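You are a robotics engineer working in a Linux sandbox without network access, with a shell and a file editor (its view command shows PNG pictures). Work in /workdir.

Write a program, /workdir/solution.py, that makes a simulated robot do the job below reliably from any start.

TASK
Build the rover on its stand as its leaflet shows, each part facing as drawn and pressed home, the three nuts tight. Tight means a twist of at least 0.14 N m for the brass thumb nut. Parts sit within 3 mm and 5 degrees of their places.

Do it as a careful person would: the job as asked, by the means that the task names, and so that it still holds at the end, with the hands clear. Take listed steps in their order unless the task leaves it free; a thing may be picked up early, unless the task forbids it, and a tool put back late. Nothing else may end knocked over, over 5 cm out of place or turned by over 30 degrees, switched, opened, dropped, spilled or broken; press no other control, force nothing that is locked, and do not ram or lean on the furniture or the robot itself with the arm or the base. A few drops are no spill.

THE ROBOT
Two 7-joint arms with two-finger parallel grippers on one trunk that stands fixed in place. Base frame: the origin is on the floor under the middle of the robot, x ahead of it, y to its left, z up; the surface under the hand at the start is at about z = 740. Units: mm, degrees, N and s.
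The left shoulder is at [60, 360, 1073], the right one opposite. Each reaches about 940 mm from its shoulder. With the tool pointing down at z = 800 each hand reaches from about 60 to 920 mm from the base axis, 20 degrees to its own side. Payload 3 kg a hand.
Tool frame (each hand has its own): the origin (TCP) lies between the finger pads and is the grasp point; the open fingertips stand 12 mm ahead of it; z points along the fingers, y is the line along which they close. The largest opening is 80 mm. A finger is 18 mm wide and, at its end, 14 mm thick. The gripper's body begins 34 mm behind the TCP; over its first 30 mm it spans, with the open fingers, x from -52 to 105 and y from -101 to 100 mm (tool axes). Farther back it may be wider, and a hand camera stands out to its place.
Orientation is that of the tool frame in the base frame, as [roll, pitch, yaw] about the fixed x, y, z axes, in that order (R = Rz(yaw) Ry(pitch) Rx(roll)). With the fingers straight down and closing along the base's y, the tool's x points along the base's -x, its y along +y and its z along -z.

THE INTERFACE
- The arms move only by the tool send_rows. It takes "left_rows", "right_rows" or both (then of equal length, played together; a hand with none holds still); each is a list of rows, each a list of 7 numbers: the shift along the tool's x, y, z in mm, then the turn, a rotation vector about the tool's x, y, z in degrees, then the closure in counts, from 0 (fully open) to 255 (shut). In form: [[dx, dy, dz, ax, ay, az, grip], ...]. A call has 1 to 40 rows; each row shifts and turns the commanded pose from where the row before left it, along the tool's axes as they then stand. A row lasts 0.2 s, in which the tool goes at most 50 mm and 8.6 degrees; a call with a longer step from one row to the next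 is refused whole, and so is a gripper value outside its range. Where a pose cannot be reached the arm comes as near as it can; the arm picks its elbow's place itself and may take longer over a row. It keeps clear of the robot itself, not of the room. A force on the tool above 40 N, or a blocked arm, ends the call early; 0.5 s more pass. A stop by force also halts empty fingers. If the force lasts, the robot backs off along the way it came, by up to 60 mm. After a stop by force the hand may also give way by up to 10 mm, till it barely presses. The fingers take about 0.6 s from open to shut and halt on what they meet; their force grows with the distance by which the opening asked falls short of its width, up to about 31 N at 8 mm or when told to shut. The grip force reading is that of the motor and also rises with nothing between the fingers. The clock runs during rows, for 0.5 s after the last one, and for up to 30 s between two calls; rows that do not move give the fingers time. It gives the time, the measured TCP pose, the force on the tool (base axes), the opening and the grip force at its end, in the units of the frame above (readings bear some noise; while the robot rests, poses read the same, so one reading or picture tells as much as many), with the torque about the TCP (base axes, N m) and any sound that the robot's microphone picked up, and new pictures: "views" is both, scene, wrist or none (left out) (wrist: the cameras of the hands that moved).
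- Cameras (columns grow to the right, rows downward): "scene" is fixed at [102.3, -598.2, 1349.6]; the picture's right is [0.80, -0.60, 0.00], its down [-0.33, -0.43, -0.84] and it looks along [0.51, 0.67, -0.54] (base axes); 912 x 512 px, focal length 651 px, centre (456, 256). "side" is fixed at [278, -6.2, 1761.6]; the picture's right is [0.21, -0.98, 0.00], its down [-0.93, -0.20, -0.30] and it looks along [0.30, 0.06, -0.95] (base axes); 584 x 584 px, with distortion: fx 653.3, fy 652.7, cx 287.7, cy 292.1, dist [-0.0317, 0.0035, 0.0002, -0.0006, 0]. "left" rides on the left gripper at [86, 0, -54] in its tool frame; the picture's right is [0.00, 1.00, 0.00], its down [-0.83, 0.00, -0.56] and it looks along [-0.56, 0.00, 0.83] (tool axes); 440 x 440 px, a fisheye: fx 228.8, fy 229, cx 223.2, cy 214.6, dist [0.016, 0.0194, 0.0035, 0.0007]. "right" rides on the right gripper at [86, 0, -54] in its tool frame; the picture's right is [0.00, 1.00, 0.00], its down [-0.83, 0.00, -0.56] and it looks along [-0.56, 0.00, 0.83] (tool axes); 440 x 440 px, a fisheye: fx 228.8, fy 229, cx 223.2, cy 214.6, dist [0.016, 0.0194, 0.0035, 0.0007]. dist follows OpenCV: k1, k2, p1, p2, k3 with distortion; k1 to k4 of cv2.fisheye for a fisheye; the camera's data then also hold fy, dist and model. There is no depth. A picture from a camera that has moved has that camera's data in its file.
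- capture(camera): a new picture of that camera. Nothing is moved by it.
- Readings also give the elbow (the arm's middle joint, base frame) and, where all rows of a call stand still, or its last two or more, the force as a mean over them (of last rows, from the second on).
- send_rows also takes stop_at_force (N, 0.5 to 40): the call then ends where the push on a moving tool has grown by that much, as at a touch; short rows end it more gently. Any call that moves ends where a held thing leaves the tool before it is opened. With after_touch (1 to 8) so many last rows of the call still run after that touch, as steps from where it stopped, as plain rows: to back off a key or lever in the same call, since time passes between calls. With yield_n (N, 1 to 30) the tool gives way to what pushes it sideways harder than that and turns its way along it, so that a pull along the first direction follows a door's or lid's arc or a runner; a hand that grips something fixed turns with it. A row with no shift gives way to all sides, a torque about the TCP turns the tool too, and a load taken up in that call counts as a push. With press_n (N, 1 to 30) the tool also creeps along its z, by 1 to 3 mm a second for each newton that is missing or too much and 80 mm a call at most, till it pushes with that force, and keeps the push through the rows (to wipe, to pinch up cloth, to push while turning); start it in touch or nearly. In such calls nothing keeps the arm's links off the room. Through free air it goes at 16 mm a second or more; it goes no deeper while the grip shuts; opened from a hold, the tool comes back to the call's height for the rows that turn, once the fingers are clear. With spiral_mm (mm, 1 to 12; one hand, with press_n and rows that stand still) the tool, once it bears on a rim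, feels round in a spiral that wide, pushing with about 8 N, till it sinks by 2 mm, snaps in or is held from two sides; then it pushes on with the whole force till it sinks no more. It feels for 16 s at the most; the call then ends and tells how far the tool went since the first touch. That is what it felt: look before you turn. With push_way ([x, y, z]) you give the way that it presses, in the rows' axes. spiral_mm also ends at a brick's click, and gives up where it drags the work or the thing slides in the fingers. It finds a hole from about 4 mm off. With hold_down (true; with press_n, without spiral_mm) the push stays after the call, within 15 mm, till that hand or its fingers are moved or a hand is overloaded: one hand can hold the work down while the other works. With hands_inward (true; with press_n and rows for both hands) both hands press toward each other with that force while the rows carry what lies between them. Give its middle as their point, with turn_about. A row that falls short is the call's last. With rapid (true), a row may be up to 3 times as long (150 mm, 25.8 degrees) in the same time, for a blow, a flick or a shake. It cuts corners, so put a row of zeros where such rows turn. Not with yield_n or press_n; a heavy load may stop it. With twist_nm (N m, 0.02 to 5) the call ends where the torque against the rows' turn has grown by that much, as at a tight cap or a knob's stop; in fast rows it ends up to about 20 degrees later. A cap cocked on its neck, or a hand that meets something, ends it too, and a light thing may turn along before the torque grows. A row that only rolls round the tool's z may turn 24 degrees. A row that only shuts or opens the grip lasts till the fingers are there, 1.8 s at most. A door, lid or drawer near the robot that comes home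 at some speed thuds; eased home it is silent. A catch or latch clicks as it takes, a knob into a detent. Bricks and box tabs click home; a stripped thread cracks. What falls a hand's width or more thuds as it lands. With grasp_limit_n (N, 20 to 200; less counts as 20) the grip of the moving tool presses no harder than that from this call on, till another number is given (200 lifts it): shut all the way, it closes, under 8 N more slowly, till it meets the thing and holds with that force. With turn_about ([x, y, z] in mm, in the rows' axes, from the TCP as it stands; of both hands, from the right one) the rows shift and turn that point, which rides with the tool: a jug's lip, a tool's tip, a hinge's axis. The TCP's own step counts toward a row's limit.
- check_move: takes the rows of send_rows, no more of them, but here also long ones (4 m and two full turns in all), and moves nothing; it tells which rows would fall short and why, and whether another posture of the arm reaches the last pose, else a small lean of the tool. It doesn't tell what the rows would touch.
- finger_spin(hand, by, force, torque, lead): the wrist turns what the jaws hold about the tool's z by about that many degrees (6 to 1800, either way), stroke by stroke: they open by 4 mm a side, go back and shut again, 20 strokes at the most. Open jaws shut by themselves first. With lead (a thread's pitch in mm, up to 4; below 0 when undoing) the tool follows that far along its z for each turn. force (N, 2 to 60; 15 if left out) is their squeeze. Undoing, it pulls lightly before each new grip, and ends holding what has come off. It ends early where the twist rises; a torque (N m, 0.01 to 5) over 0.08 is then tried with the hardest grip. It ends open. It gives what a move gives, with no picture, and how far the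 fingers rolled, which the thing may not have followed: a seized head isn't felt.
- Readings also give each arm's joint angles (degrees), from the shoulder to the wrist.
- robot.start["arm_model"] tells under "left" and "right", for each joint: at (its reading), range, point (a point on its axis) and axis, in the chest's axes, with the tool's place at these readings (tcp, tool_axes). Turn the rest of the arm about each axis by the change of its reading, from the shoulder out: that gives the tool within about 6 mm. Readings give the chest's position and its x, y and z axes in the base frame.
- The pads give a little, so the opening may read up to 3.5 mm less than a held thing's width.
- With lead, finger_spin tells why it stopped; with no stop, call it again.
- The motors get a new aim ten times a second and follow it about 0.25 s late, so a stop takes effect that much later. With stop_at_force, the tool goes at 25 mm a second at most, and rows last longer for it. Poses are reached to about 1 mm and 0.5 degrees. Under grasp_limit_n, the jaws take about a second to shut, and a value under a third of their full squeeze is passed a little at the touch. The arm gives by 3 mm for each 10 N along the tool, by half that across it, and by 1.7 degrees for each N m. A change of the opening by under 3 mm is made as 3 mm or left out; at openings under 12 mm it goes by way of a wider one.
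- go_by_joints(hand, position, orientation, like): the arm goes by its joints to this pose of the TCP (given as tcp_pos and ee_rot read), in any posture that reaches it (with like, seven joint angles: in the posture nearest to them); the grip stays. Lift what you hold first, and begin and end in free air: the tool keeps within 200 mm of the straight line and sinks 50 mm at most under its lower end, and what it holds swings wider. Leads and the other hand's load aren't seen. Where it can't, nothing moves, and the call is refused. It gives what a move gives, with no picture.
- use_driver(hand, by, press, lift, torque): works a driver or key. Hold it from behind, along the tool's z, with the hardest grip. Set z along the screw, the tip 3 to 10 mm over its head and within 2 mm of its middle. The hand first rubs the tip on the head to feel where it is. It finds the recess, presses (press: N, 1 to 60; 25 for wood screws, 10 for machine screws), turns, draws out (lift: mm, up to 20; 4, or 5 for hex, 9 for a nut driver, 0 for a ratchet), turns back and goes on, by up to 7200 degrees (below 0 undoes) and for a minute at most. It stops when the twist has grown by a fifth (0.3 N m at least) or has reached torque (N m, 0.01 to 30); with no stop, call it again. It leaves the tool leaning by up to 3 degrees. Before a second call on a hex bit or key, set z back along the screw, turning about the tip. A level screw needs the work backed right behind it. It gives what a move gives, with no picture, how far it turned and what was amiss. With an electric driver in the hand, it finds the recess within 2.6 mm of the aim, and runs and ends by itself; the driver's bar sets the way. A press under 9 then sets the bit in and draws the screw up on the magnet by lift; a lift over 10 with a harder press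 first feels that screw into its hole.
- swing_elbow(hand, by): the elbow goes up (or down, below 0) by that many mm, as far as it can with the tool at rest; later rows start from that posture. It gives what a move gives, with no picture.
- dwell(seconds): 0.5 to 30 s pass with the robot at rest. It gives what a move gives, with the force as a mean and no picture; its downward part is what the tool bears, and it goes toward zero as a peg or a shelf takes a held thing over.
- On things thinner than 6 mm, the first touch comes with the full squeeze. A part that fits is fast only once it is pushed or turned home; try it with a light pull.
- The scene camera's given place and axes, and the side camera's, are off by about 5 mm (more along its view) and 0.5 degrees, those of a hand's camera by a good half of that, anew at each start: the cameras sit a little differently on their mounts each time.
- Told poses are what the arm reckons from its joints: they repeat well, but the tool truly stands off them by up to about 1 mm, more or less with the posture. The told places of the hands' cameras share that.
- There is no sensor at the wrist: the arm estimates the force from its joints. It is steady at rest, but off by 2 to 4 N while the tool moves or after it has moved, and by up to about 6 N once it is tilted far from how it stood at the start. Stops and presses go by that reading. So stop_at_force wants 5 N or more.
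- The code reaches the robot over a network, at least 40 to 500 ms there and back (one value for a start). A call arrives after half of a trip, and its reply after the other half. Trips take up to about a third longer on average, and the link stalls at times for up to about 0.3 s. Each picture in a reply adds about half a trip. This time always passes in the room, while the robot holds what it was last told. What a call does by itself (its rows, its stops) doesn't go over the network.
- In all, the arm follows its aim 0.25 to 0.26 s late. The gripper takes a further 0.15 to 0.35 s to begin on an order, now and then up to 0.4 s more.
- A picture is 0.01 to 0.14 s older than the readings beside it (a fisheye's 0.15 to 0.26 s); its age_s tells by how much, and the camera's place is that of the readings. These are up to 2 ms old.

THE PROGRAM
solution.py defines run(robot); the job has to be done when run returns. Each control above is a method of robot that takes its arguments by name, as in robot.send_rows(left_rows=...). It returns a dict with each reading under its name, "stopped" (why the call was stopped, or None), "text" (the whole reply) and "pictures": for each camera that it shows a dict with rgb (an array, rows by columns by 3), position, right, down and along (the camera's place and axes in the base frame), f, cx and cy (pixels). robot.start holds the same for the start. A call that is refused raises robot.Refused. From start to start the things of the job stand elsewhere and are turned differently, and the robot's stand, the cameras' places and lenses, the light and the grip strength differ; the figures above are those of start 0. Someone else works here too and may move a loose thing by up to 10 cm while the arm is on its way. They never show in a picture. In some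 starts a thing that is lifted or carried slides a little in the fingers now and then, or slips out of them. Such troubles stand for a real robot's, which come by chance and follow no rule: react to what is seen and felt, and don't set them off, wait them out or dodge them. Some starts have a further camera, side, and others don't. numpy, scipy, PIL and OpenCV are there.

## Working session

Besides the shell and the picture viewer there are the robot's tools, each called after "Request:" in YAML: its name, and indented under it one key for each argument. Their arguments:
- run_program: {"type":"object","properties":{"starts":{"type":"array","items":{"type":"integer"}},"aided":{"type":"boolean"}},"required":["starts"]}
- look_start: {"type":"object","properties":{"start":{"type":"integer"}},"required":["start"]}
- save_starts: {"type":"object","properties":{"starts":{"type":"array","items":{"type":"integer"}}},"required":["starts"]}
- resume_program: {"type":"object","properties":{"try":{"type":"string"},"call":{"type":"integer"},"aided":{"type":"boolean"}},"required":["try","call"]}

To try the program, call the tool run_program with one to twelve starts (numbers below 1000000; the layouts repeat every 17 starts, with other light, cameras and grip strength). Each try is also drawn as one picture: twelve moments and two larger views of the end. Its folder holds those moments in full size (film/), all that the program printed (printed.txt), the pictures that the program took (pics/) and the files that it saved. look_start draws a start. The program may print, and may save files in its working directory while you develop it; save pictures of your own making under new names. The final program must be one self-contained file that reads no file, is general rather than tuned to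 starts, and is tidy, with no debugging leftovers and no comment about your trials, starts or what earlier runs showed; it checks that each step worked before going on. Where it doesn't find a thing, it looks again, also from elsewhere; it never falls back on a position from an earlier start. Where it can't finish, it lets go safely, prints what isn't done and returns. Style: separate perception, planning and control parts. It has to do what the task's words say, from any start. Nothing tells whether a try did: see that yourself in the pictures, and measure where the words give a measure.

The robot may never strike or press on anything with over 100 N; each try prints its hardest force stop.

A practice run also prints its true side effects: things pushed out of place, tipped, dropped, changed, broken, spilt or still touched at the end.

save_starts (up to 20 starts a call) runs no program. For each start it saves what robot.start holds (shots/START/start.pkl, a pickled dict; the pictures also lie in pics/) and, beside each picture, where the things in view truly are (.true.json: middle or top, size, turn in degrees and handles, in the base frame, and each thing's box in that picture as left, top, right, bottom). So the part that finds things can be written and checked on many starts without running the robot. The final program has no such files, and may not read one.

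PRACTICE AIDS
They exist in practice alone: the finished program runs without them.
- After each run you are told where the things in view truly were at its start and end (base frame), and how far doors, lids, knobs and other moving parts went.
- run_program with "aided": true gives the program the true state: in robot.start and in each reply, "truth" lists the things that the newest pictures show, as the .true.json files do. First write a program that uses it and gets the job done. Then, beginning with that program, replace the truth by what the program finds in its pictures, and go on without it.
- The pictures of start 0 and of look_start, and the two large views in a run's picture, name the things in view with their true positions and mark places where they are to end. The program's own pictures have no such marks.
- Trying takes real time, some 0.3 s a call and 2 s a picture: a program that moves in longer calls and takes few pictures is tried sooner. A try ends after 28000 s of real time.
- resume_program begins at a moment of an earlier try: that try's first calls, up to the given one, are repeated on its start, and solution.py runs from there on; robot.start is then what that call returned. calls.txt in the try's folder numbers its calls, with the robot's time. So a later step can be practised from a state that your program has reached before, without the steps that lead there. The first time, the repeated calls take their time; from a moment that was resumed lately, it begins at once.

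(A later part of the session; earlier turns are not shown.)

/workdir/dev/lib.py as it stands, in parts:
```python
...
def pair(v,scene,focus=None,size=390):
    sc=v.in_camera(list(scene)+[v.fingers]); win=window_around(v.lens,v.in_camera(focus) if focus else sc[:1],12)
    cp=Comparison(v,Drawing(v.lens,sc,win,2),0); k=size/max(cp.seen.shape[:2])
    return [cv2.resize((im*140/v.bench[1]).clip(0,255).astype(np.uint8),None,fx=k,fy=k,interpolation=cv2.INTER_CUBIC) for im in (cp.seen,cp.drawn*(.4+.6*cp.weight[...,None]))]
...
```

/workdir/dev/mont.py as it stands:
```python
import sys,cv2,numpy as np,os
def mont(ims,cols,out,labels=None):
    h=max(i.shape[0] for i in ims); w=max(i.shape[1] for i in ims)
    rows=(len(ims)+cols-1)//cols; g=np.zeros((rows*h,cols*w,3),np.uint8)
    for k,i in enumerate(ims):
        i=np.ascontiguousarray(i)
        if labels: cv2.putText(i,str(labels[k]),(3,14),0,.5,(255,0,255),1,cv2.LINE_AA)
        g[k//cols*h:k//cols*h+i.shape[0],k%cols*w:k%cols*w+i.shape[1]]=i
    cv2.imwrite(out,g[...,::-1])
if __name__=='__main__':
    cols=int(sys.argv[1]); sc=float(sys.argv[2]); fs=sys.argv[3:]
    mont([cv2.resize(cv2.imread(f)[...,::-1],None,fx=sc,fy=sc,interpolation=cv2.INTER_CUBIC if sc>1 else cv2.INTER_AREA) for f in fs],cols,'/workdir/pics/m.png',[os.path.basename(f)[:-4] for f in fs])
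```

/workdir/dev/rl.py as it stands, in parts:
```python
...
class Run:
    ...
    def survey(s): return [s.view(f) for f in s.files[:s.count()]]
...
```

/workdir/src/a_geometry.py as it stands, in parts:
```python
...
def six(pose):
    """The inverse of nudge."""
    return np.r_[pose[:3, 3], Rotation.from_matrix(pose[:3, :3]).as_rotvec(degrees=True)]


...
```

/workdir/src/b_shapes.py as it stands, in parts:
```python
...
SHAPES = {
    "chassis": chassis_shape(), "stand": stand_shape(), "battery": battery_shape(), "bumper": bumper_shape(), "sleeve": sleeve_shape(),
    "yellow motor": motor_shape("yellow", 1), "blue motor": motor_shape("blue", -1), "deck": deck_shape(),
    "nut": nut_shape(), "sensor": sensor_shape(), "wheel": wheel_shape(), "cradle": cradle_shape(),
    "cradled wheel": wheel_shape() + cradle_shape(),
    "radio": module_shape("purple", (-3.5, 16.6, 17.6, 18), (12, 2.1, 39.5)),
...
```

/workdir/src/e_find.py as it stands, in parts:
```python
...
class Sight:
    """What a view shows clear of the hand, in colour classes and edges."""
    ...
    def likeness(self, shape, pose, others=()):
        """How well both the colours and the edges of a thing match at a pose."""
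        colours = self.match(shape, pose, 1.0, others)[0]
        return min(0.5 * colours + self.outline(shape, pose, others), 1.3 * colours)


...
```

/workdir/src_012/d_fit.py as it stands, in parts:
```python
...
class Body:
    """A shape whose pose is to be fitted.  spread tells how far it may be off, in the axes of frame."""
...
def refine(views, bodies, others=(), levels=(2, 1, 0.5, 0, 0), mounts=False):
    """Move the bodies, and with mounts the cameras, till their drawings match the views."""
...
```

```bash
cd /workdir; grep -v "^\[[0-9]* t=[0-9]*\]    \. \|    pic " runs/013_start132/log.txt | cut -c1-210 | head -150
```

```text
[4 t=7] chassis [(np.float64(0.98), array([680.9,  27.6, 770. ])), (np.float64(0.24), array([939.9, 373.4, 770. ]))]
[43 t=65] chassis [680.5  29.9 770.   -0.    0.   -0.3] stand [680.5  29.6 770.   -0.   -0.   -0.2] [array([ 1.4, -0.9,  0.3,  0. , -0. ,  0.1]), array([-1. ,  4.7, -2.2,  0.1, -0.6,  0.5])]
[43 t=65] stock deck [(0.58, [726.0, 302.0], 57)]
[43 t=65] stock bumper [(0.73, [480.0, -218.0], -178)]
[43 t=65] stock yellow motor [(0.61, [691.0, 153.0], -163), (0.34, [736.0, -147.0], 118), (0.32, [644.0, -159.0], -44), (0.23, [808.0, 337.0], 180)]
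[43 t=65] stock blue motor [(0.51, [456.0, 67.0], 71), (0.19, [771.0, -10.0], -118)]
[43 t=65] stock wheel [(0.6, [605.0, -139.0], 0), (0.34, [609.0, 219.0], 124)]
[43 t=65] stock battery [(0.87, [541.0, 152.0], 5), (0.77, [510.0, 224.0], 25)]
[43 t=65] stock sensor [(0.62, [763.0, -182.0], 73)]
[43 t=65] stock radio [(0.64, [832.0, -265.0], 52)]
[43 t=65] stock driver [(0.69, [804.0, -76.0], -171)]
[43 t=65] stock nut [(0.74, [734.0, -142.0], 4), (0.68, [667.0, -226.0], -7), (0.65, [671.0, -177.0], -6), (0.35, [446.0, 337.0], 5), (0.29, [680.0, 337.0], -1), (0.26, [620.0, 337.0], 3), (0.24, [563.0, 338.0]
[43 t=65] stock sleeve [(0.6, [798.0, 5.0], -9), (0.54, [592.0, -230.0], 6), (0.46, [497.0, -69.0], -6), (0.4, [452.0, 369.0], -5), (0.34, [451.0, 221.0], -6), (0.33, [443.0, 263.0], -4), (0.33, [592.0, -8.0], 
[90 t=142] stock blue motor [(0.58, [455.0, 63.0], 69), (0.41, [893.0, 433.0], -147)]
[90 t=142] stock wheel [(0.82, [607.0, 195.0], 180), (0.32, [759.0, 404.0], 86)]
[90 t=142] stock sleeve [(0.63, [592.0, -229.0], 15), (0.52, [495.0, -77.0], 0), (0.42, [451.0, 367.0], -5), (0.42, [445.0, 235.0], 5), (0.42, [853.0, 329.0], -33), (0.4, [1009.0, -381.0], 0), (0.29, [997.0, 32
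[90 t=142] ===== front battery
[90 t=142] take battery [510.1 223.8 740. ] left cost 3.2 tilt 0 rough False width 14.0 pick 1.0 open 30 place 1.2 [414.  21.  11. -59.] [605.  47.   4. -64.]
[94 t=154] confirm battery 1.01 [-0.3  1.2 -0.2]
[98 t=159] confirm battery 0.85 [0.2 0.6 0.2]
[104 t=168] DROP front battery [596.1 100.4 828.2] tilt 17.16
[107 t=172] SETBACK the part slipped out of the fingers
[119 t=188]   search battery 0 0 1 0.93 [600.  159.8 747. ] up [-0.0, -0.0, 1.0]
[119 t=188] discover battery 0.93 [600.  159.8 747. ] up [-0.0, -0.0, 1.0] yaw 160.78 fallen False
[122 t=198] take battery [540.7 151.8 740. ] right cost 3.3 tilt 0 rough False width 14.0 pick 1.1 open 30 place 1.2 [623.  41.   0. -49.] [635.  51.   4. -59.]
[125 t=204] confirm battery 0.86 [-0.5  3.  -0. ]
[129 t=209] confirm battery 0.56 [ 1.   4.5 -2.3]
[138 t=218]   slide [0. 0. 0.] score 0.5859344 width 12.40 12.40
[145 t=229]   felt front battery 9.59
[146 t=234]   spiral front battery 1.29 lateral [-1.5  2.2  1.3] False
[150 t=240]   pressed front battery -1.81 True
[154 t=244] seat front battery 0.73 [-3.5  0.7  1.8] rover [ 4.1  0.4  0.4  0.  -0.1 -0.4]
[154 t=244] SETBACK the part isn't seen in its place
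[154 t=244] DONE front battery True
[154 t=244] ===== rear battery
[158 t=256] take battery [600.2 160.4 740. ] left cost 4.1 tilt 18 rough False width 14.0 pick 0.7 open 24 place 0.2 [514.  33.  35. -57.] [555.  48.  14.  25.]
[162 t=262] confirm battery 0.99 [0.4 0.1 0.2]
[166 t=267] confirm battery 0.78 [ 0.1 -1.  -0.9]
[190 t=304]   search battery 0 0 1 1.07 [511.   -0.6 747. ] up [-0.0, 0.0, 1.0]
[190 t=304] discover battery 1.07 [511.   -0.6 747. ] up [-0.0, 0.0, 1.0] yaw -89.96 fallen False
[190 t=304] take battery [510.4  -0.6 740. ] left cost 1.5 tilt 0 rough False width 14.0 pick 0.3 open 30 place 1.2 [ 501.   25.    0. -141.] [613.  42.   0. -62.]
[194 t=313] confirm battery 0.94 [ 0.1  0.8 -0.2]
[198 t=318] confirm battery 0.79 [0.1 1.2 0.1]
[207 t=330]   slide [0. 0. 0.] score 0.3446841 width 12.40 12.60
[214 t=340]   felt rear battery 10.60
[215 t=346]   spiral rear battery -0.12 lateral [-0.1  2.  -0.1] True
[217 t=348]   pressed rear battery -0.12 True
[221 t=353] seat rear battery 0.99 [-0.1 -0.3 -0.6] rover [-0.2  0.8 -0.2 -0.  -0.  -0.1]
[221 t=353] DONE rear battery True
[221 t=353] ===== bumper
[225 t=363] take bumper [ 479.6 -217.9  740. ] right cost 0.6 tilt 12 rough False width 55.6 pick 0.1 open 72 place 0.2 [409.  28.   7.  10.] [ 564.   25.   17. -130.]
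[231 t=370] confirm bumper 0.82 [-9.1 -6.1  2. ]
[231 t=370] SETBACK the part has moved
[231 t=370] take bumper [ 488.5 -211.5  740. ] right cost 0.7 tilt 6 rough False width 55.6 pick 0.4 open 72 place 0.2 [399.  21.   4.  11.] [ 578.   32.    7. -139.]
[235 t=373] confirm bumper 0.82 [0.  0.7 0.7]
[240 t=380] confirm bumper 0.28 [ 2.6 -1.6 -1.2]
[241 t=382] SETBACK the part isn't between the fingers
[241 t=382] take bumper [ 488.5 -212.2  740. ] right cost 0.8 tilt -6 rough False width 55.6 pick 0.6 open 72 place 0.1 [ 398.   21.    4. -170.] [578.  32.   7.  41.]
[244 t=389] confirm bumper 0.78 [-7.6  5.2 -0.5]
[244 t=389] SETBACK the part has moved
[244 t=389] take bumper [ 496.5 -216.6  740. ] right cost 0.8 tilt -6 rough False width 55.6 pick 0.6 open 72 place 0.1 [ 404.   21.    4. -170.] [578.  32.   7.  41.]
[248 t=392] confirm bumper 0.76 [ 3.4 -0.2  0.6]
[252 t=398] confirm bumper 0.70 [-0.8  0.1 -0.4]
[263 t=414]   slide [0. 0. 0.] score 0.5558294 width 55.40 55.40
[270 t=425]   felt bumper 6.30
[271 t=439]   spiral bumper 1.53 lateral [-5.1 -0.9  1.5] False
[278 t=448]   pressed bumper 1.73 False
[281 t=451]   slide [0. 0. 0.] score 0.51135266 width 55.40 55.40
[288 t=461]   felt bumper 5.99
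[289 t=473]   spiral bumper 1.41 lateral [-5.7 -0.9  1.4] False
[296 t=483]   pressed bumper 1.31 False
[299 t=485]   slide [-0.3  0.   1.5] score 0.5473736 width 55.40 55.40
[306 t=496]   felt bumper 6.33
[307 t=509]   spiral bumper 1.63 lateral [-4.4 -1.   1.6] False
[314 t=518]   pressed bumper 1.42 False
[315 t=520] SETBACK the part doesn't go in
[335 t=553]   search bumper 0 0 4 0.89 [510.8  -2.9 750. ] up [0.69, 0.0, 0.72]
[335 t=553] discover bumper 0.89 [510.8  -2.9 750. ] up [0.69, 0.0, 0.72] yaw 134.57 fallen True
[339 t=564] take bumper [504.4   3.5 743.5] left cost 2.8 tilt -24 rough True width 55.6 pick 0.1 open 72 place 0.1 [571.  55.   2.  -4.] [ 617.   38.   39. -103.]
[345 t=573] confirm bumper 1.06 [ 0.7 -1.8 -0.1]
[349 t=578] confirm bumper 0.76 [ 0.1 -0.5  0.6]
[378 t=627]   search bumper 0 0 3 0.94 [ 509.3 -192.5  751. ] up [0.0, 0.0, 1.0]
[378 t=627] discover bumper 0.94 [ 509.3 -192.5  751. ] up [0.0, 0.0, 1.0] yaw 59.87 fallen False
[378 t=627] take bumper [ 510.4 -190.8  740. ] right cost 0.4 tilt 6 rough False width 55.6 pick 0.2 open 72 place 0.1 [425.  22.  10. -30.] [612.  48.   5.  32.]
[381 t=632] confirm bumper 0.89 [ 5.3 -1.7 -0.1]
[381 t=632] SETBACK the part has moved
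[381 t=632] take bumper [ 514.5 -187.1  740. ] right cost 0.4 tilt 6 rough False width 55.6 pick 0.2 open 72 place 0.1 [430.  23.  10. -30.] [612.  48.   5.  32.]
[385 t=635] confirm bumper 0.90 [-0.6  0.   0.1]
[389 t=640] confirm bumper 0.60 [-0.6 -0.   0.3]
[400 t=654]   slide [0. 0. 0.] score 0.6231224 width 55.00 55.00
[405 t=662]   felt bumper 6.29
[406 t=667]   spiral bumper 0.99 lateral [ 3.7 -0.5  1. ] False
[411 t=674]   pressed bumper -0.11 True
[415 t=678] seat bumper 0.84 [1.2 2.4 3.8] rover [ 2.  -0.8  0.5 -0.   0.   1.4]
[415 t=678] SETBACK the part isn't seen in its place
[415 t=678] DONE bumper True
[415 t=678] ===== yellow motor
[417 t=684] take yellow motor [691. 153. 740.] left cost 1.3 tilt 6 rough False width 19.0 pick 0.1 open 35 place 0.6 [601.  44.   5.  31.] [ 625.   38.    4. -153.]
[421 t=691] confirm yellow motor 0.98 [2.  4.  0.9]
[425 t=696] confirm yellow motor 0.87 [ 0.7 -0.1 -0.1]
[434 t=710]   slide [0. 0. 0.] score 0.40405595 width 18.40 18.40
[441 t=721]   felt yellow motor 1.30
[444 t=725]   pressed yellow motor -0.00 True
[448 t=729] seat yellow motor 0.78 [-0.4 -0.3 -0.3] rover [ 0.6  0.2 -0.1 -0.  -0.  -0.1]
[448 t=729] DONE yellow motor True
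[448 t=729] ===== blue motor
[498 t=794]   search blue motor 0 0 7 0.62 [459.5  63.6 751.1] up [0.0, -0.0, -1.0]
[498 t=794]   search blue motor 0 0 5 0.47 [890.  429.1 750.9] up [-0.0, -0.0, 1.0]
[498 t=794]   search blue motor 0 5 7 0.57 [459.3  63.2 749.7] up [0.02, 0.09, -1.0]
[498 t=794]   search blue motor 0 5 5 0.47 [883.3 420.2 767.1] up [-0.1, -0.93, -0.35]
[498 t=794]   search blue motor 34 5 7 0.37 [744.1 -11.4 785.9] up [0.43, 0.83, 0.35]
[498 t=794]   search blue motor 48 5 3 0.29 [739.  -19.3 791.6] up [0.06, -1.0, 0.06]
[512 t=848]   search blue motor 0 0 6 0.87 [460.   61.9 750.9] up [0.0, -0.0, 1.0]
[512 t=848]   search blue motor 0 5 6 0.89 [460.4  62.1 748.6] up [0.05, -0.02, 1.0]
[512 t=848] discover blue motor 0.87 [460.   61.9 750.9] up [0.0, -0.0, 1.0] yaw 69.77 fallen False
[512 t=848] take blue motor [458.8  59.8 740. ] left cost 2.2 tilt 12 rough False width 19.0 pick 1.1 open 35 place 0.3 [443.  26.  27. -49.] [ 643.   35.   10. -143.]
[515 t=861] confirm blue motor 0.93 [ 0.7 -0.2 -0.4]
[519 t=866] confirm blue motor 0.77 [ 0.8 -0.2 -0.1]
[528 t=877]   slide [0. 0. 0.] score 0.26770848 width 18.40 18.40
[535 t=888]   felt blue motor 0.20
[537 t=891]   pressed blue motor 1.00 True
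[541 t=896] seat blue motor 0.93 [ 0.5  0.3 -1.5] rover [ 1.3 -0.5 -0.3  0.   0.  -0.2]
[541 t=896] DONE blue motor True
[541 t=896] ===== rear sleeve
[543 t=904] take sleeve [ 591.7 -228.8  740. ] right cost 0.4 tilt 6 rough False width 14.2 pick 0.0 open 30 place 0.3 [488.  30.   6. -25.] [ 680.   49.    4. -147.]
[549 t=911] confirm sleeve 0.78 [ 4.7  9.7 -0. ]
[549 t=911] SETBACK the part has moved
[549 t=911] take sleeve [ 593.7 -218.2  740. ] right cost 0.4 tilt 6 rough False width 14.2 pick 0.0 open 30 place 0.3 [493.  31.   6. -25.] [ 680.   49.    4. -147.]
[553 t=915] confirm sleeve 0.79 [-0.5 -1.2 -0. ]
[557 t=920] confirm sleeve 0.53 [-0.1  1.3 -0. ]
[566 t=933]   slide [0. 0. 0.] score 0.40550014 width 13.00 13.00
[573 t=943]   felt rear sleeve 37.79
[574 t=949]   spiral rear sleeve 0.10 lateral [-2.8 -0.1  0.1] False
[578 t=954] seat rear sleeve 0.74 [-0.7  0.4  0.7] rover [-0.   0.  -0.  -0.  -0.2 -0.5]
[578 t=954] DONE rear sleeve True
[578 t=954] ===== left sleeve
[579 t=962] take sleeve [798.    4.7 740. ] left cost 2.6 tilt 18 rough False width 14.2 pick 1.3 open 30 place 0.1 [ 691.   38.   16. -136.] [647.  68.   3.   8.]
[585 t=972] confirm sleeve 0.90 [-8.   3.1  0. ]
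[585 t=972] SETBACK the part has moved
[585 t=972] take sleeve [790.6   9.  740. ] left cost 2.8 tilt 12 rough False width 14.2 pick 1.8 open 30 place 0.2 [ 696.   45.    9. -141.] [600.  49.  14. -52.]
[588 t=976] confirm sleeve 0.93 [ 0.1 -0.  -0. ]
[592 t=981] confirm sleeve 0.81 [0.3 0.  0. ]
[601 t=992]   slide [0. 0. 0.] score 0.43711004 width 13.30 13.30
[608 t=1002]   felt left sleeve 36.80
[609 t=1008]   spiral left sleeve -0.21 lateral [-1.3  1.8 -0.2] False
[613 t=1013] seat left sleeve 0.84 [ 0.2  0.1 -0.3] rover [-0.6  0.4 -0.1 -0.1  0.1  0.2]
[613 t=1013] DONE left sleeve True
[613 t=1013] ===== right sleeve
[663 t=1076]   search sleeve 0 0 1 0.41 [493.1 -79.1 754.1] up [-0.0, -0.0, 1.0]
[663 t=1076]   search sleeve 0 0 4 0.52 [ 599.7 -393.9  747.1] up [1.0, 0.1, 0.0]
```

```bash
cd /workdir; cat dev/rl.py; cat dev/lib.py | head -40; sed -n 1,48p runs/013_start132/log.txt | cut -c1-200; ls runs/013_start132/pics | head -30; grep -h "^\[.*chassis \[.*stand" runs/01[23]_start*/log.txt | cut -c1-220
```

```text
"""offline access to the pictures of a full run"""
exec(open('/workdir/dev/lib.py').read())
def log(*a): pass
def keep(*a): pass
def records(run):
    f=open(f'/workdir/runs/{run}/views.pkl','rb'); out=[]
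    while True:
        try: out.append(pickle.load(f))
        except EOFError: return out
def told(d):
    T=shift(*d['position']); T[:3,:3]=Rotation.from_matrix(np.array([d['right'],d['down'],d['along']]).T).as_matrix(); return T
class Run:
    def __init__(s,name):
        s.name=name; s.start=int(name.split('start')[1]); s.dir=f'/workdir/runs/{name}'
        s.files=sorted((f for f in glob.glob(s.dir+'/pics/*.png') if '/000_' not in f),key=lambda f:int(f.split('/')[-1].split('_')[0]))
        s.R=records(name); s.cams={}; s.rel={}; s.text=open(s.dir+'/log.txt').read()
        for r in s.R:
            if r['side'] not in s.cams:
                d=readpic(s.files[r['pic']-1]); c=s.cams[r['side']]=Camera(d); c.mount=r['mount']; c.bench=r['bench']; s.rel[r['side']]=inverse(told(d))@r['tool']
        m=re.search(r'\[(\d+) t=\d+\] chassis \[([-\d. ]+)\] stand \[([-\d. ]+)\]',s.text); s.survey_end=int(m[1])
        s.chassis,s.stand=(nudge(np.array(m[k].split(),float)) for k in(2,3))
    def num(s,f): return int(f.split('/')[-1].split('_')[0])
    def view(s,f,width=80):
        d=readpic(f); side=f.split('_')[-1][:-4]
        if side not in s.cams: s.cams[side]=Camera(d); s.rel[side]=next(iter(s.rel.values()))
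        return View(s.cams[side],d,told(d)@s.rel[side],width)
    def survey(s): return [s.view(f) for f in s.files[:s.count()]]
    def count(s): return s.survey_end-len({int(m) for m in re.findall(r'\[(\d+) t=\d+\]    \. ',s.text) if int(m)<=s.survey_end})
    def rec(s,r):
        v=View(s.cams[r['side']],readpic(s.files[r['pic']-1]),r['tool'],r['width'])
        return v,[([Solid(MATERIALS[m],p,h,ro) for m,p,h,ro in shape],pose) for shape,pose in r['scene']]
    def line(s,call,word): return re.search(rf'\[{call} t=\d+\] +({word}.*)',s.text)[1]
RUNS=[os.path.basename(p) for p in sorted(glob.glob('/workdir/runs/01[0-9]_start*'))] if (os:=__import__('os')) else 0
import sys,glob,pickle,time,re,json,copy
sys.path.insert(0,'/workdir/dev')
for f in sorted(glob.glob('/workdir/src/[a-h]_*.py')): exec(compile(open(f).read(),f,'exec'))
from mont import mont
np.set_printoptions(suppress=True,linewidth=200,precision=2)
def load7(run):
    L=pickle.load(open(f'/workdir/runs/{run}/log.pkl','rb')); cams={}
    V={}
    for e in L:
        if e['side'] not in cams: cams[e['side']]=Camera(e['pic'])
        v=View(cams[e['side']],e['pic'],e['pose'],e['width']); v.side=e['side']; V[e['label']]=v
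    return V,cams
def pair(v,scene,focus=None,size=390):
    sc=v.in_camera(list(scene)+[v.fingers]); win=window_around(v.lens,v.in_camera(focus) if focus else sc[:1],12)
    cp=Comparison(v,Drawing(v.lens,sc,win,2),0); k=size/max(cp.seen.shape[:2])
    return [cv2.resize((im*140/v.bench[1]).clip(0,255).astype(np.uint8),None,fx=k,fy=k,interpolation=cv2.INTER_CUBIC) for im in (cp.seen,cp.drawn*(.4+.6*cp.weight[...,None]))]
LAY=pickle.load(open('/workdir/dev/layouts.pkl','rb'))
KIND={'controller deck':'deck','spacer sleeve':'sleeve','yellow gear motor':'yellow motor','blue gear motor':'blue motor','rover wheel':'wheel','battery':'battery','brass thumb nut':'nut','driver module':'driver','radio module':'radio','range sensor':'sensor'}
R8=[2,4,7,8,9,12,13,14,22]
def truth(start):
    L=LAY[start%17]; w=[t['centre'] for t in L if t['name']=='rover wheel']; C=shift(w[0][0]+75,np.mean([a[1] for a in w]),770); out=[]
    for t in L:
        k=KIND.get(t['name'])
        if k: out.append((k,shift(*t['centre'][:2],771 if k=='wheel' else 740)@turn(z=t['yaw']+(180 if k=='wheel' else 90))))
    return C,out
def readpic(f):
    d=json.load(open(f[:-4]+'.json')); d['rgb']=cv2.imread(f)[...,::-1].copy(); return d
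def load8(start):
    run=f'/workdir/runs/008_start{start}'; L=pickle.load(open(run+'/log.pkl','rb'))
    fs=[f for f in sorted(glob.glob(run+'/pics/*.png')) if '000_' not in f]; cams={}; V=[]
    for e,f in zip(L,fs):
        d=readpic(f)
        if e['side'] not in cams: cams[e['side']]=Camera(d)
        v=View(cams[e['side']],d,e['pose'],e['width']); v.side=e['side']; v.label=e['label']; V.append(v)
    return V,cams
def cal8(st):
    V,cams=load8(st); C,S,m=pickle.load(open('/workdir/dev/cal8.pkl','rb'))[st]
    for s in cams: cams[s].mount=m[s]
    return V,C,S
[1 t=4]    . r n=11  [ 430.2 -600.  1029.4] yaw=155 err=0.6/0.3 w=80.0 F [1.  0.1 1. ] T [-0.15, 0.21, 0.21] q [-11 -16 -22 142  -7  54  -2] 
[2 t=6]    . l n=6  [ 710.    72.9 1022.6] yaw=156 err=1.1/0.1 w=80.0 F [-0.3  0.8  0.4] T [-0.12, -0.02, -0.04] q [18 40 10 66 -6 83  3] 
[3 t=7]    . l n=1  [ 709.6   73.3 1023. ] yaw=156 err=0.5/0.2 w=80.0 F [-0.5  1.2 -0.5] T [-0.15, -0.05, -0.04] q [18 39 10 67 -6 83  3] 
[4 t=7] chassis [(np.float64(0.98), array([680.9,  27.6, 770. ])), (np.float64(0.24), array([939.9, 373.4, 770. ]))]
[5 t=10]    . l n=1  [ 712.   102.6 1022.7] yaw=158 err=1.3/0.1 w=80.0 F [-1.8  0.7  0.5] T [-0.04, -0.2, -0.1] q [16 37  9 71 -5 82  3] 
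[6 t=12]    . l n=2  [ 711.4  103.8 1022.6] yaw=158 err=0.7/0.1 w=80.0 F [-1.5  0.1  0.4] T [0.04, -0.16, -0.09] q [15 37  9 71 -5 81  3] 
[7 t=13]    . l n=1  [ 711.6  103.3 1023.4] yaw=158 err=0.4/0.1 w=80.0 F [-1.4  0.  -0.2] T [0.08, -0.13, -0.09] q [15 37  9 71 -5 82  3] 
[9 t=15]    . l n=4  [770.2 211.1 928.2] yaw=168 err=0.6/0.2 w=80.0 F [-1.4 -0.4  0.1] T [0.07, -0.17, 0.0] q [ 8 42  5 77 -4 64  2] 
[10 t=16]    . l n=1  [770.2 211.3 928. ] yaw=168 err=0.7/0.1 w=80.0 F [-0.9 -0.3  0.2] T [0.05, -0.12, -0.02] q [ 8 42  5 77 -4 64  2] 
[12 t=18]    . l n=4  [605.5 175.6 918.4] yaw=161 err=0.3/0.4 w=80.0 F [-0.1  0.5  0.2] T [-0.04, 0.1, 0.03] q [ 11  23   8 108  -4  64   3] 
[13 t=19]    . l n=1  [605.7 175.6 918.2] yaw=161 err=0.2/0.2 w=80.0 F [-0.2  0.4 -0.1] T [-0.05, 0.12, 0.01] q [ 11  24   8 108  -4  64   2] 
[15 t=23]    . l n=13  [671.4   9.5 885.5] yaw=62 err=0.7/0.2 w=80.0 F [-0.3  1.7 -0.6] T [-0.16, -0.02, 0.07] q [ 10  42  24  88 -20  54 -77] 
[16 t=24]    . l n=1  [671.4   9.6 884.8] yaw=62 err=0.4/0.1 w=80.0 F [-0.3  1.2 -0.4] T [-0.08, -0.02, 0.1] q [ 10  42  24  88 -20  54 -77] 
[18 t=27]    . l n=12  [699.   18.  884.6] yaw=152 err=0.7/0.4 w=80.0 F [-1.  -0.3 -0.2] T [0.07, -0.17, -0.04] q [22 44  8 82 -7 55  4] 
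[19 t=28]    . l n=1  [698.9  17.5 884.9] yaw=152 err=0.8/0.2 w=80.0 F [-0.7 -0.7 -0.7] T [0.1, -0.13, -0.03] q [22 44  8 82 -7 55  4] 
[21 t=32]    . l n=12  [708.7  78.6 870.7] yaw=-118 err=0.7/0.3 w=80.0 F [ 0.7 -1.1  0.5] T [0.11, -0.05, -0.03] q [18 43  1 84 22 58 68] 
[22 t=33]    . l n=1  [708.8  78.5 870.9] yaw=-118 err=0.7/0.4 w=80.0 F [ 0.7 -1.2  0.7] T [0.12, -0.05, -0.03] q [18 43  1 84 22 58 68] 
[24 t=37]    . l n=14  [ 429.6  600.1 1029.8] yaw=-155 err=0.5/0.5 w=80.0 F [ 0.5 -1.6 -1.3] T [0.24, 0.0, -0.04] q [-10 -17 -23 142  -8  54  -3] 
[25 t=40]    . r n=15  [ 710.4  -43.8 1024.1] yaw=-154 err=1.3/0.2 w=80.0 F [ 0.2 -1.5  0.7] T [0.17, 0.0, 0.12] q [21 44  8 59 -5 87  2] 
[26 t=42]    . r n=2  [ 709.6  -44.3 1023.4] yaw=-154 err=0.4/0.2 w=80.0 F [-0.4 -1.2  0.3] T [0.11, -0.07, 0.21] q [21 43  8 60 -5 86  2] 
[27 t=43]    . r n=1  [ 709.6  -44.3 1023.5] yaw=-154 err=0.5/0.2 w=80.0 F [-0.5 -1.1  0.4] T [0.1, -0.08, 0.22] q [21 43  8 60 -5 86  2] 
[29 t=46]    . r n=4  [ 769.2 -153.2  928.6] yaw=-164 err=1.0/0.4 w=80.0 F [-0.2 -1.   0.8] T [0.0, -0.1, 0.04] q [13 45  5 72 -4 66  2] 
[30 t=48]    . r n=1  [ 769.6 -154.7  928.8] yaw=-164 err=0.6/0.4 w=80.0 F [ 1.8 -1.1  0.5] T [0.05, 0.11, 0.08] q [13 45  5 72 -4 66  1] 
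[32 t=50]    . r n=4  [ 602.4 -114.5  919.2] yaw=-156 err=1.3/0.2 w=80.0 F [-1.1 -2.3 -0.5] T [0.04, -0.06, 0.03] q [ 17  26   8 103  -4  66   3] 
[33 t=51]    . r n=1  [ 603.  -114.7  918.6] yaw=-156 err=0.7/0.0 w=80.0 F [-0.8 -1.6 -0.2] T [-0.07, -0.03, 0.08] q [ 17  27   8 103  -4  66   3] 
[35 t=55]    . r n=13  [670.1  44.3 885.3] yaw=-58 err=0.4/0.2 w=80.0 F [-0.6  0.5 -0.7] T [-0.14, -0.06, 0.04] q [ 16  47  24  79 -21  58 -78] 
[36 t=56]    . r n=1  [670.   43.8 885.3] yaw=-58 err=0.8/0.1 w=80.0 F [-1.   0.6 -0.7] T [-0.15, -0.11, 0.01] q [ 16  47  24  79 -21  58 -78] 
[38 t=59]    . r n=12  [698.2  37.6 884.9] yaw=-148 err=0.6/0.3 w=80.0 F [-0.4 -1.7  0.4] T [0.13, 0.07, 0.03] q [26 49  8 72 -7 59  3] 
[39 t=60]    . r n=1  [698.2  37.7 884.8] yaw=-148 err=0.6/0.2 w=80.0 F [ 0.  -1.5  0.4] T [0.08, 0.09, 0.0] q [26 49  8 72 -7 59  3] 
[41 t=64]    . r n=12  [711.2 -21.7 871.3] yaw=122 err=0.5/0.1 w=80.0 F [-1.8  0.   0.5] T [-0.1, -0.23, 0.17] q [22 49  2 75 21 61 70] 
[42 t=65]    . r n=1  [711.4 -22.  870.9] yaw=122 err=0.5/0.1 w=80.0 F [-1.3 -0.5 -1. ] T [-0.02, -0.15, 0.17] q [22 49  2 75 21 61 70] 
[43 t=65] chassis [680.5  29.9 770.   -0.    0.   -0.3] stand [680.5  29.6 770.   -0.   -0.   -0.2] [array([ 1.4, -0.9,  0.3,  0. , -0. ,  0.1]), array([-1. ,  4.7, -2.2,  0.1, -0.6,  0.5])]
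[43 t=65] stock deck [(0.58, [726.0, 302.0], 57)]
[43 t=65] stock bumper [(0.73, [480.0, -218.0], -178)]
[43 t=65] stock yellow motor [(0.61, [691.0, 153.0], -163), (0.34, [736.0, -147.0], 118), (0.32, [644.0, -159.0], -44), (0.23, [808.0, 337.0], 180)]
[43 t=65] stock blue motor [(0.51, [456.0, 67.0], 71), (0.19, [771.0, -10.0], -118)]
[43 t=65] stock wheel [(0.6, [605.0, -139.0], 0), (0.34, [609.0, 219.0], 124)]
[43 t=65] stock battery [(0.87, [541.0, 152.0], 5), (0.77, [510.0, 224.0], 25)]
[43 t=65] stock sensor [(0.62, [763.0, -182.0], 73)]
[43 t=65] stock radio [(0.64, [832.0, -265.0], 52)]
[43 t=65] stock driver [(0.69, [804.0, -76.0], -171)]
[43 t=65] stock nut [(0.74, [734.0, -142.0], 4), (0.68, [667.0, -226.0], -7), (0.65, [671.0, -177.0], -6), (0.35, [446.0, 337.0], 5), (0.29, [680.0, 337.0], -1), (0.26, [620.0, 337.0], 3), (0.24, [563
[43 t=65] stock sleeve [(0.6, [798.0, 5.0], -9), (0.54, [592.0, -230.0], 6), (0.46, [497.0, -69.0], -6), (0.4, [452.0, 369.0], -5), (0.34, [451.0, 221.0], -6), (0.33, [443.0, 263.0], -4), (0.33, [592.
[44 t=87]    . r n=11  [ 717.6  -57.5 1022.9] yaw=-155 err=0.8/0.3 w=80.0 F [1.1 0.1 0.1] T [-0.14, 0.14, -0.07] q [20 43  7 60 -4 86  2] 
[45 t=88]    . r n=1  [ 717.7  -57.5 1022.8] yaw=-155 err=0.8/0.2 w=80.0 F [ 0.9 -0.5  0.3] T [-0.07, 0.11, -0.06] q [20 43  7 60 -4 86  2] 
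[46 t=89]    . r n=1  [ 717.7  -57.5 1022.8] yaw=-155 err=0.8/0.3 w=80.0 F [ 1.  -0.5  0.1] T [-0.07, 0.12, -0.06] q [20 43  7 60 -4 86  2] 
[48 t=91]    . r n=4  [ 777.3 -166.8  929. ] yaw=-165 err=0.6/0.3 w=80.0 F [-0.6 -0.5  0.4] T [-0.02, 0.0, -0.04] q [12 46  4 70 -3 67  1] 
[49 t=92]    . r n=1  [ 777.3 -166.9  928.7] yaw=-165 err=0.6/0.3 w=80.0 F [ 0.8 -1.9  0. ] T [0.17, 0.11, -0.06] q [13 46  4 70 -3 67  1] 
000_left.json
000_left.png
000_right.json
000_right.png
000_scene.json
000_scene.png
000_side.json
000_side.png
005_left.json
005_left.png
010_left.json
010_left.png
013_left.json
013_left.png
017_left.json
017_left.png
021_left.json
021_left.png
024_left.json
024_left.png
028_left.json
028_left.png
034_right.json
034_right.png
038_right.json
038_right.png
041_right.json
041_right.png
045_right.json
045_right.png
[45 t=68] chassis [680.1 -20.3 770.   -0.    0.   -0.1] stand [679.6 -20.3 770.   -0.    0.   -0. ] [array([ 1.6,  0.4,  1.3, -0.1, -0.1, -0.1]), array([ 3.6,  0.4, -7. ,  0. ,  0. ,  0.2])]
[44 t=58] chassis [779.9 -20.6 770.   -0.    0.   -0. ] stand [779.6 -20.5 770.    0.   -0.   -0. ] [array([-0.4, -1.3, -7.9,  0.1,  0.2,  0. ]), array([0.2, 0.7, 3. , 0.1, 0.2, 0.1])]
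[45 t=71] chassis [729.1 -70.  770.    0.   -0.   -0.1] stand [728.4 -70.  770.   -0.    0.   -0.1] [array([ 1.9,  3.3,  3.7, -0. , -0.2,  0.2]), array([-1.3, -0.5, -1.9, -0.1,  0.1,  0. ])]
[46 t=60] chassis [ 679.6 -119.3  770.     0.    -0.     0.1] stand [ 679.1 -119.3  770.     0.     0.     0.1] [array([ 0.4,  1.2,  0.5, -0.2,  0.1,  0. ]), array([-0.1,  3.6,  0.9, -0.1, -0.2, -0.1])]
[47 t=75] chassis [729.7 -70.5 770.   -0.   -0.   -0.1] stand [729.2 -70.5 770.    0.    0.   -0.1] [array([ 0.4,  0.1,  4.1, -0.1,  0.1,  0.3]), array([-0.8, -0. ,  1.3,  0.1, -0. , -0.1])]
[41 t=69] chassis [679.9 -70.9 770.   -0.   -0.   -0.3] stand [679.4 -71.  770.   -0.    0.   -0.3] [array([ 1.5,  3.4, -1.6,  0. , -0.1, -0. ]), array([ 3.6,  0.7,  2.2, -0.3, -0. ,  0.4])]
[45 t=58] chassis [730.2 -69.4 770.   -0.   -0.    0.1] stand [729.8 -69.4 770.    0.    0.    0.1] [array([ 0.4, -4.5, -0.9,  0. , -0.2, -0.3]), array([-1.4,  1.6, -1.9, -0.1,  0.3,  0.4])]
[42 t=57] chassis [680.1  29.7 770.   -0.   -0.   -0.1] stand [679.5  29.7 770.    0.    0.   -0.1] [array([ 2.7,  1.2,  2. , -0.3, -0.1, -0. ]), array([ 3.7,  1.7, -3.6,  0.3,  0.6,  0.1])]
[43 t=53] chassis [780.   29.4 770.   -0.   -0.    0.4] stand [779.3  29.5 770.    0.    0.    0.5] [array([ 0.7,  1.6, -6.3,  0.3,  0. ,  0. ]), array([ 0.4,  2.4, -0.1, -0.4, -0.1, -0.3])]
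[45 t=74] chassis [730.2 -19.5 770.    0.   -0.   -0. ] stand [729.7 -19.4 770.    0.    0.    0. ] [array([ 0.2, -0.7, -1.7,  0. ,  0.2,  0. ]), array([-1.5, -0.4, -2.8,  0.1,  0.2, -0.2])]
[42 t=55] chassis [680.1 -68.8 770.    0.   -0.   -0.1] stand [679.6 -68.7 770.   -0.    0.   -0.1] [array([-2.8, -3.5,  2.1, -0.2,  0. , -0.2]), array([-2.3, -0.2,  1.5, -0.1,  0.2,  0.1])]
[41 t=53] chassis [779.2 -69.1 770.   -0.    0.    0. ] stand [778.9 -69.  770.    0.   -0.    0. ] [array([-0. ,  2.4, -4.6,  0.1,  0.4, -0.2]), array([-0.4,  3.7, -0.5,  0.1,  0.2, -0. ])]
[43 t=65] chassis [680.5  29.9 770.   -0.    0.   -0.3] stand [680.5  29.6 770.   -0.   -0.   -0.2] [array([ 1.4, -0.9,  0.3,  0. , -0. ,  0.1]), array([-1. ,  4.7, -2.2,  0.1, -0.6,  0.5])]
[42 t=66] chassis [679.3 -69.9 770.   -0.    0.   -0.2] stand [678.8 -70.  770.   -0.    0.   -0.2] [array([-1.9,  2.7, -1.1, -0.1, -0. , -0.2]), array([ 2.7,  0.3, -0.4, -0. , -0.2,  0. ])]
[42 t=57] chassis [680.1 -69.5 770.   -0.   -0.    0.2] stand [679.6 -69.5 770.   -0.    0.    0.2] [array([-0.6, -1.2,  3.8, -0.1,  0.1, -0.5]), array([ 2.7, -0.3,  1.5, -0.1, -0. , -0.3])]
[41 t=52] chassis [679.3  30.5 770.    0.    0.   -0.5] stand [679.   30.5 770.   -0.    0.   -0.5] [array([ 0.8, -0.3, -2.5,  0. , -0.2,  0.7]), array([ 2. ,  5.3, -5. ,  0.4, -0.7,  0.5])]
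[42 t=63] chassis [679.8  29.6 770.   -0.   -0.   -0.1] stand [679.2  29.6 770.    0.    0.   -0.1] [array([-0.5, -2.4,  5.1,  0.4, -0.3,  0.2]), array([ 1.4,  1.8, -0.9, -0.3,  0.1, -0.2])]
[42 t=59] chassis [680.6 -69.2 770.   -0.    0.    0.2] stand [680.2 -69.3 770.    0.    0.    0.2] [array([ 1.2,  0.4, -1. , -0.1,  0.1, -0. ]), array([ 0.5, -3. , -0.3,  0.1,  0. , -0.2])]
```

```bash
cd /workdir; cat > dev/t_cal3.py <<'E'
exec(open('/workdir/dev/rl.py').read())
for name in sys.argv[1:]:
    R=Run(name); V=R.survey(); print(name,len(V),[f.split('/')[-1] for f in R.files[:len(V)]])
    close=[V[i] for i in (1,4,5,6,7,10,11,12)]
    for c in R.cams.values(): print('logged',c.mount, c.lens.focal,c.lens.centre,c.lens.dist,c.bench)
    ims=[]
    for v in close:
        sc=[(SHAPES['chassis'],R.chassis),(SHAPES['stand'],R.stand)]
        print(round(Sight(v).likeness(*sc[0],sc[1:]),2),end=' ')
        if v.camera is R.cams['right']: ims+=pair(v,sc,sc,size=500)
    print()
    mont(ims,4)
    bodies=[Body(SHAPES[k],p,(5,5,.05,.02,.02,3)) for k,p in(('chassis',R.chassis),('stand',R.stand))]
    for it in range(4):
        refine(close,bodies,levels=(4,3,2,2,1,1,.5,.5,0,0,0) if it==1 else (1,1,.5,.5,0,0,0),mounts=True)
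        print(six(bodies[0].pose),[c.mount for c in R.cams.values()],[round(Sight(v).likeness(SHAPES['chassis'],bodies[0].pose,[(SHAPES['stand'],bodies[1].pose)]),2) for v in close])
E
cat dev/mont.py; python3 dev/t_cal3.py 013_start132
```

```text
import sys,cv2,numpy as np,os
def mont(ims,cols,out,labels=None):
    h=max(i.shape[0] for i in ims); w=max(i.shape[1] for i in ims)
    rows=(len(ims)+cols-1)//cols; g=np.zeros((rows*h,cols*w,3),np.uint8)
    for k,i in enumerate(ims):
        i=np.ascontiguousarray(i)
        if labels: cv2.putText(i,str(labels[k]),(3,14),0,.5,(255,0,255),1,cv2.LINE_AA)
        g[k//cols*h:k//cols*h+i.shape[0],k%cols*w:k%cols*w+i.shape[1]]=i
    cv2.imwrite(out,g[...,::-1])
if __name__=='__main__':
    cols=int(sys.argv[1]); sc=float(sys.argv[2]); fs=sys.argv[3:]
    mont([cv2.resize(cv2.imread(f)[...,::-1],None,fx=sc,fy=sc,interpolation=cv2.INTER_CUBIC if sc>1 else cv2.INTER_AREA) for f in fs],cols,'/workdir/pics/m.png',[os.path.basename(f)[:-4] for f in fs])
013_start132 13 ['005_left.png', '010_left.png', '013_left.png', '017_left.png', '021_left.png', '024_left.png', '028_left.png', '034_right.png', '038_right.png', '041_right.png', '045_right.png', '049_right.png', '053_right.png']
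logged [ 1.41 -0.94  0.28  0.01 -0.01  0.12] [228.8 229. ] [223.2 214.6] [0.02 0.02 0.   0.  ] [115. 140. 131.]
logged [-0.99  4.67 -2.2   0.12 -0.63  0.5 ] [228.8 229. ] [223.2 214.6] [0.02 0.02 0.   0.  ] [111. 133. 123.]
0.97 0.97 0.97 1.0 0.83 0.59 0.6 0.57 Traceback (most recent call last):
  File "/workdir/dev/t_cal3.py", line 12, in <module>
    mont(ims,4)
    ~~~~^^^^^^^
TypeError: mont() missing 1 required positional argument: 'out'
```

```bash
cd /workdir; sed -i "s|mont(ims,4)|mont(ims,4,'/workdir/pics/m.png')|" dev/t_cal3.py; python3 dev/t_cal3.py 013_start135;  python3 dev/t_cal3.py 013_start132
```

```text
013_start135 13 ['005_left.png', '008_left.png', '012_left.png', '015_left.png', '019_left.png', '022_left.png', '026_left.png', '031_right.png', '034_right.png', '038_right.png', '041_right.png', '045_right.png', '048_right.png']
logged [ 0.76 -0.34 -2.5   0.02 -0.25  0.74] [228.8 229. ] [223.2 214.6] [0.02 0.02 0.   0.  ] [105. 122.  99.]
logged [ 2.03  5.27 -4.98  0.4  -0.74  0.48] [228.8 229. ] [223.2 214.6] [0.02 0.02 0.   0.  ] [119. 137. 112.]
0.91 0.93 0.96 0.97 0.78 0.61 0.6 0.56 
[679.33  30.53 769.97   0.     0.01  -0.39] [array([ 0.57, -0.24, -2.75,  0.04, -0.16,  0.65]), array([ 2.  ,  5.37, -4.91,  0.4 , -0.71,  0.39])] [0.91, 0.93, 0.97, 0.97, 0.78, 0.61, 0.6, 0.56]
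[679.37  30.44 769.97   0.     0.02  -0.42] [array([ 0.68, -0.32, -2.49,  0.03, -0.2 ,  0.66]), array([ 2.16,  4.88, -5.04,  0.22, -0.75,  0.38])] [0.91, 0.95, 0.97, 0.98, 0.8, 0.61, 0.6, 0.56]
[679.34  30.51 769.97   0.     0.01  -0.38] [array([ 0.57, -0.23, -2.74,  0.04, -0.16,  0.64]), array([ 1.82,  5.08, -4.71,  0.31, -0.65,  0.39])] [0.91, 0.94, 0.97, 0.97, 0.79, 0.62, 0.6, 0.56]
[679.34  30.52 769.97   0.     0.01  -0.37] [array([ 0.55, -0.23, -2.74,  0.04, -0.15,  0.63]), array([ 1.82,  5.13, -4.75,  0.32, -0.65,  0.39])] [0.91, 0.94, 0.97, 0.97, 0.79, 0.62, 0.6, 0.56]
013_start132 13 ['005_left.png', '010_left.png', '013_left.png', '017_left.png', '021_left.png', '024_left.png', '028_left.png', '034_right.png', '038_right.png', '041_right.png', '045_right.png', '049_right.png', '053_right.png']
logged [ 1.41 -0.94  0.28  0.01 -0.01  0.12] [228.8 229. ] [223.2 214.6] [0.02 0.02 0.   0.  ] [115. 140. 131.]
logged [-0.99  4.67 -2.2   0.12 -0.63  0.5 ] [228.8 229. ] [223.2 214.6] [0.02 0.02 0.   0.  ] [111. 133. 123.]
0.97 0.97 0.97 1.0 0.83 0.59 0.6 0.57 
[680.5   29.93 770.    -0.    -0.    -0.17] [array([ 1.32, -0.68, -0.27,  0.05,  0.05,  0.04]), array([-1.37,  5.62, -1.84,  0.28, -0.6 ,  0.53])] [0.97, 0.98, 0.99, 1.01, 0.84, 0.59, 0.61, 0.57]
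[680.48  29.75 769.97   0.    -0.01  -0.14] [array([ 1.26, -0.61, -0.53,  0.04,  0.06,  0.02]), array([-1.86,  5.93, -1.23,  0.31, -0.46,  0.53])] [0.97, 1.01, 0.99, 1.02, 0.84, 0.6, 0.61, 0.58]
[680.49  29.81 769.98   0.    -0.01  -0.08] [array([ 1.18, -0.57, -0.55,  0.06,  0.1 , -0.03]), array([-1.36,  6.04, -1.31,  0.34, -0.6 ,  0.44])] [0.97, 1.0, 1.0, 1.02, 0.85, 0.6, 0.61, 0.58]
[680.49  29.83 769.98   0.    -0.01  -0.08] [array([ 1.18, -0.57, -0.54,  0.06,  0.1 , -0.03]), array([-1.26,  6.03, -1.36,  0.34, -0.63,  0.43])] [0.97, 1.0, 1.0, 1.02, 0.86, 0.6, 0.61, 0.58]
```

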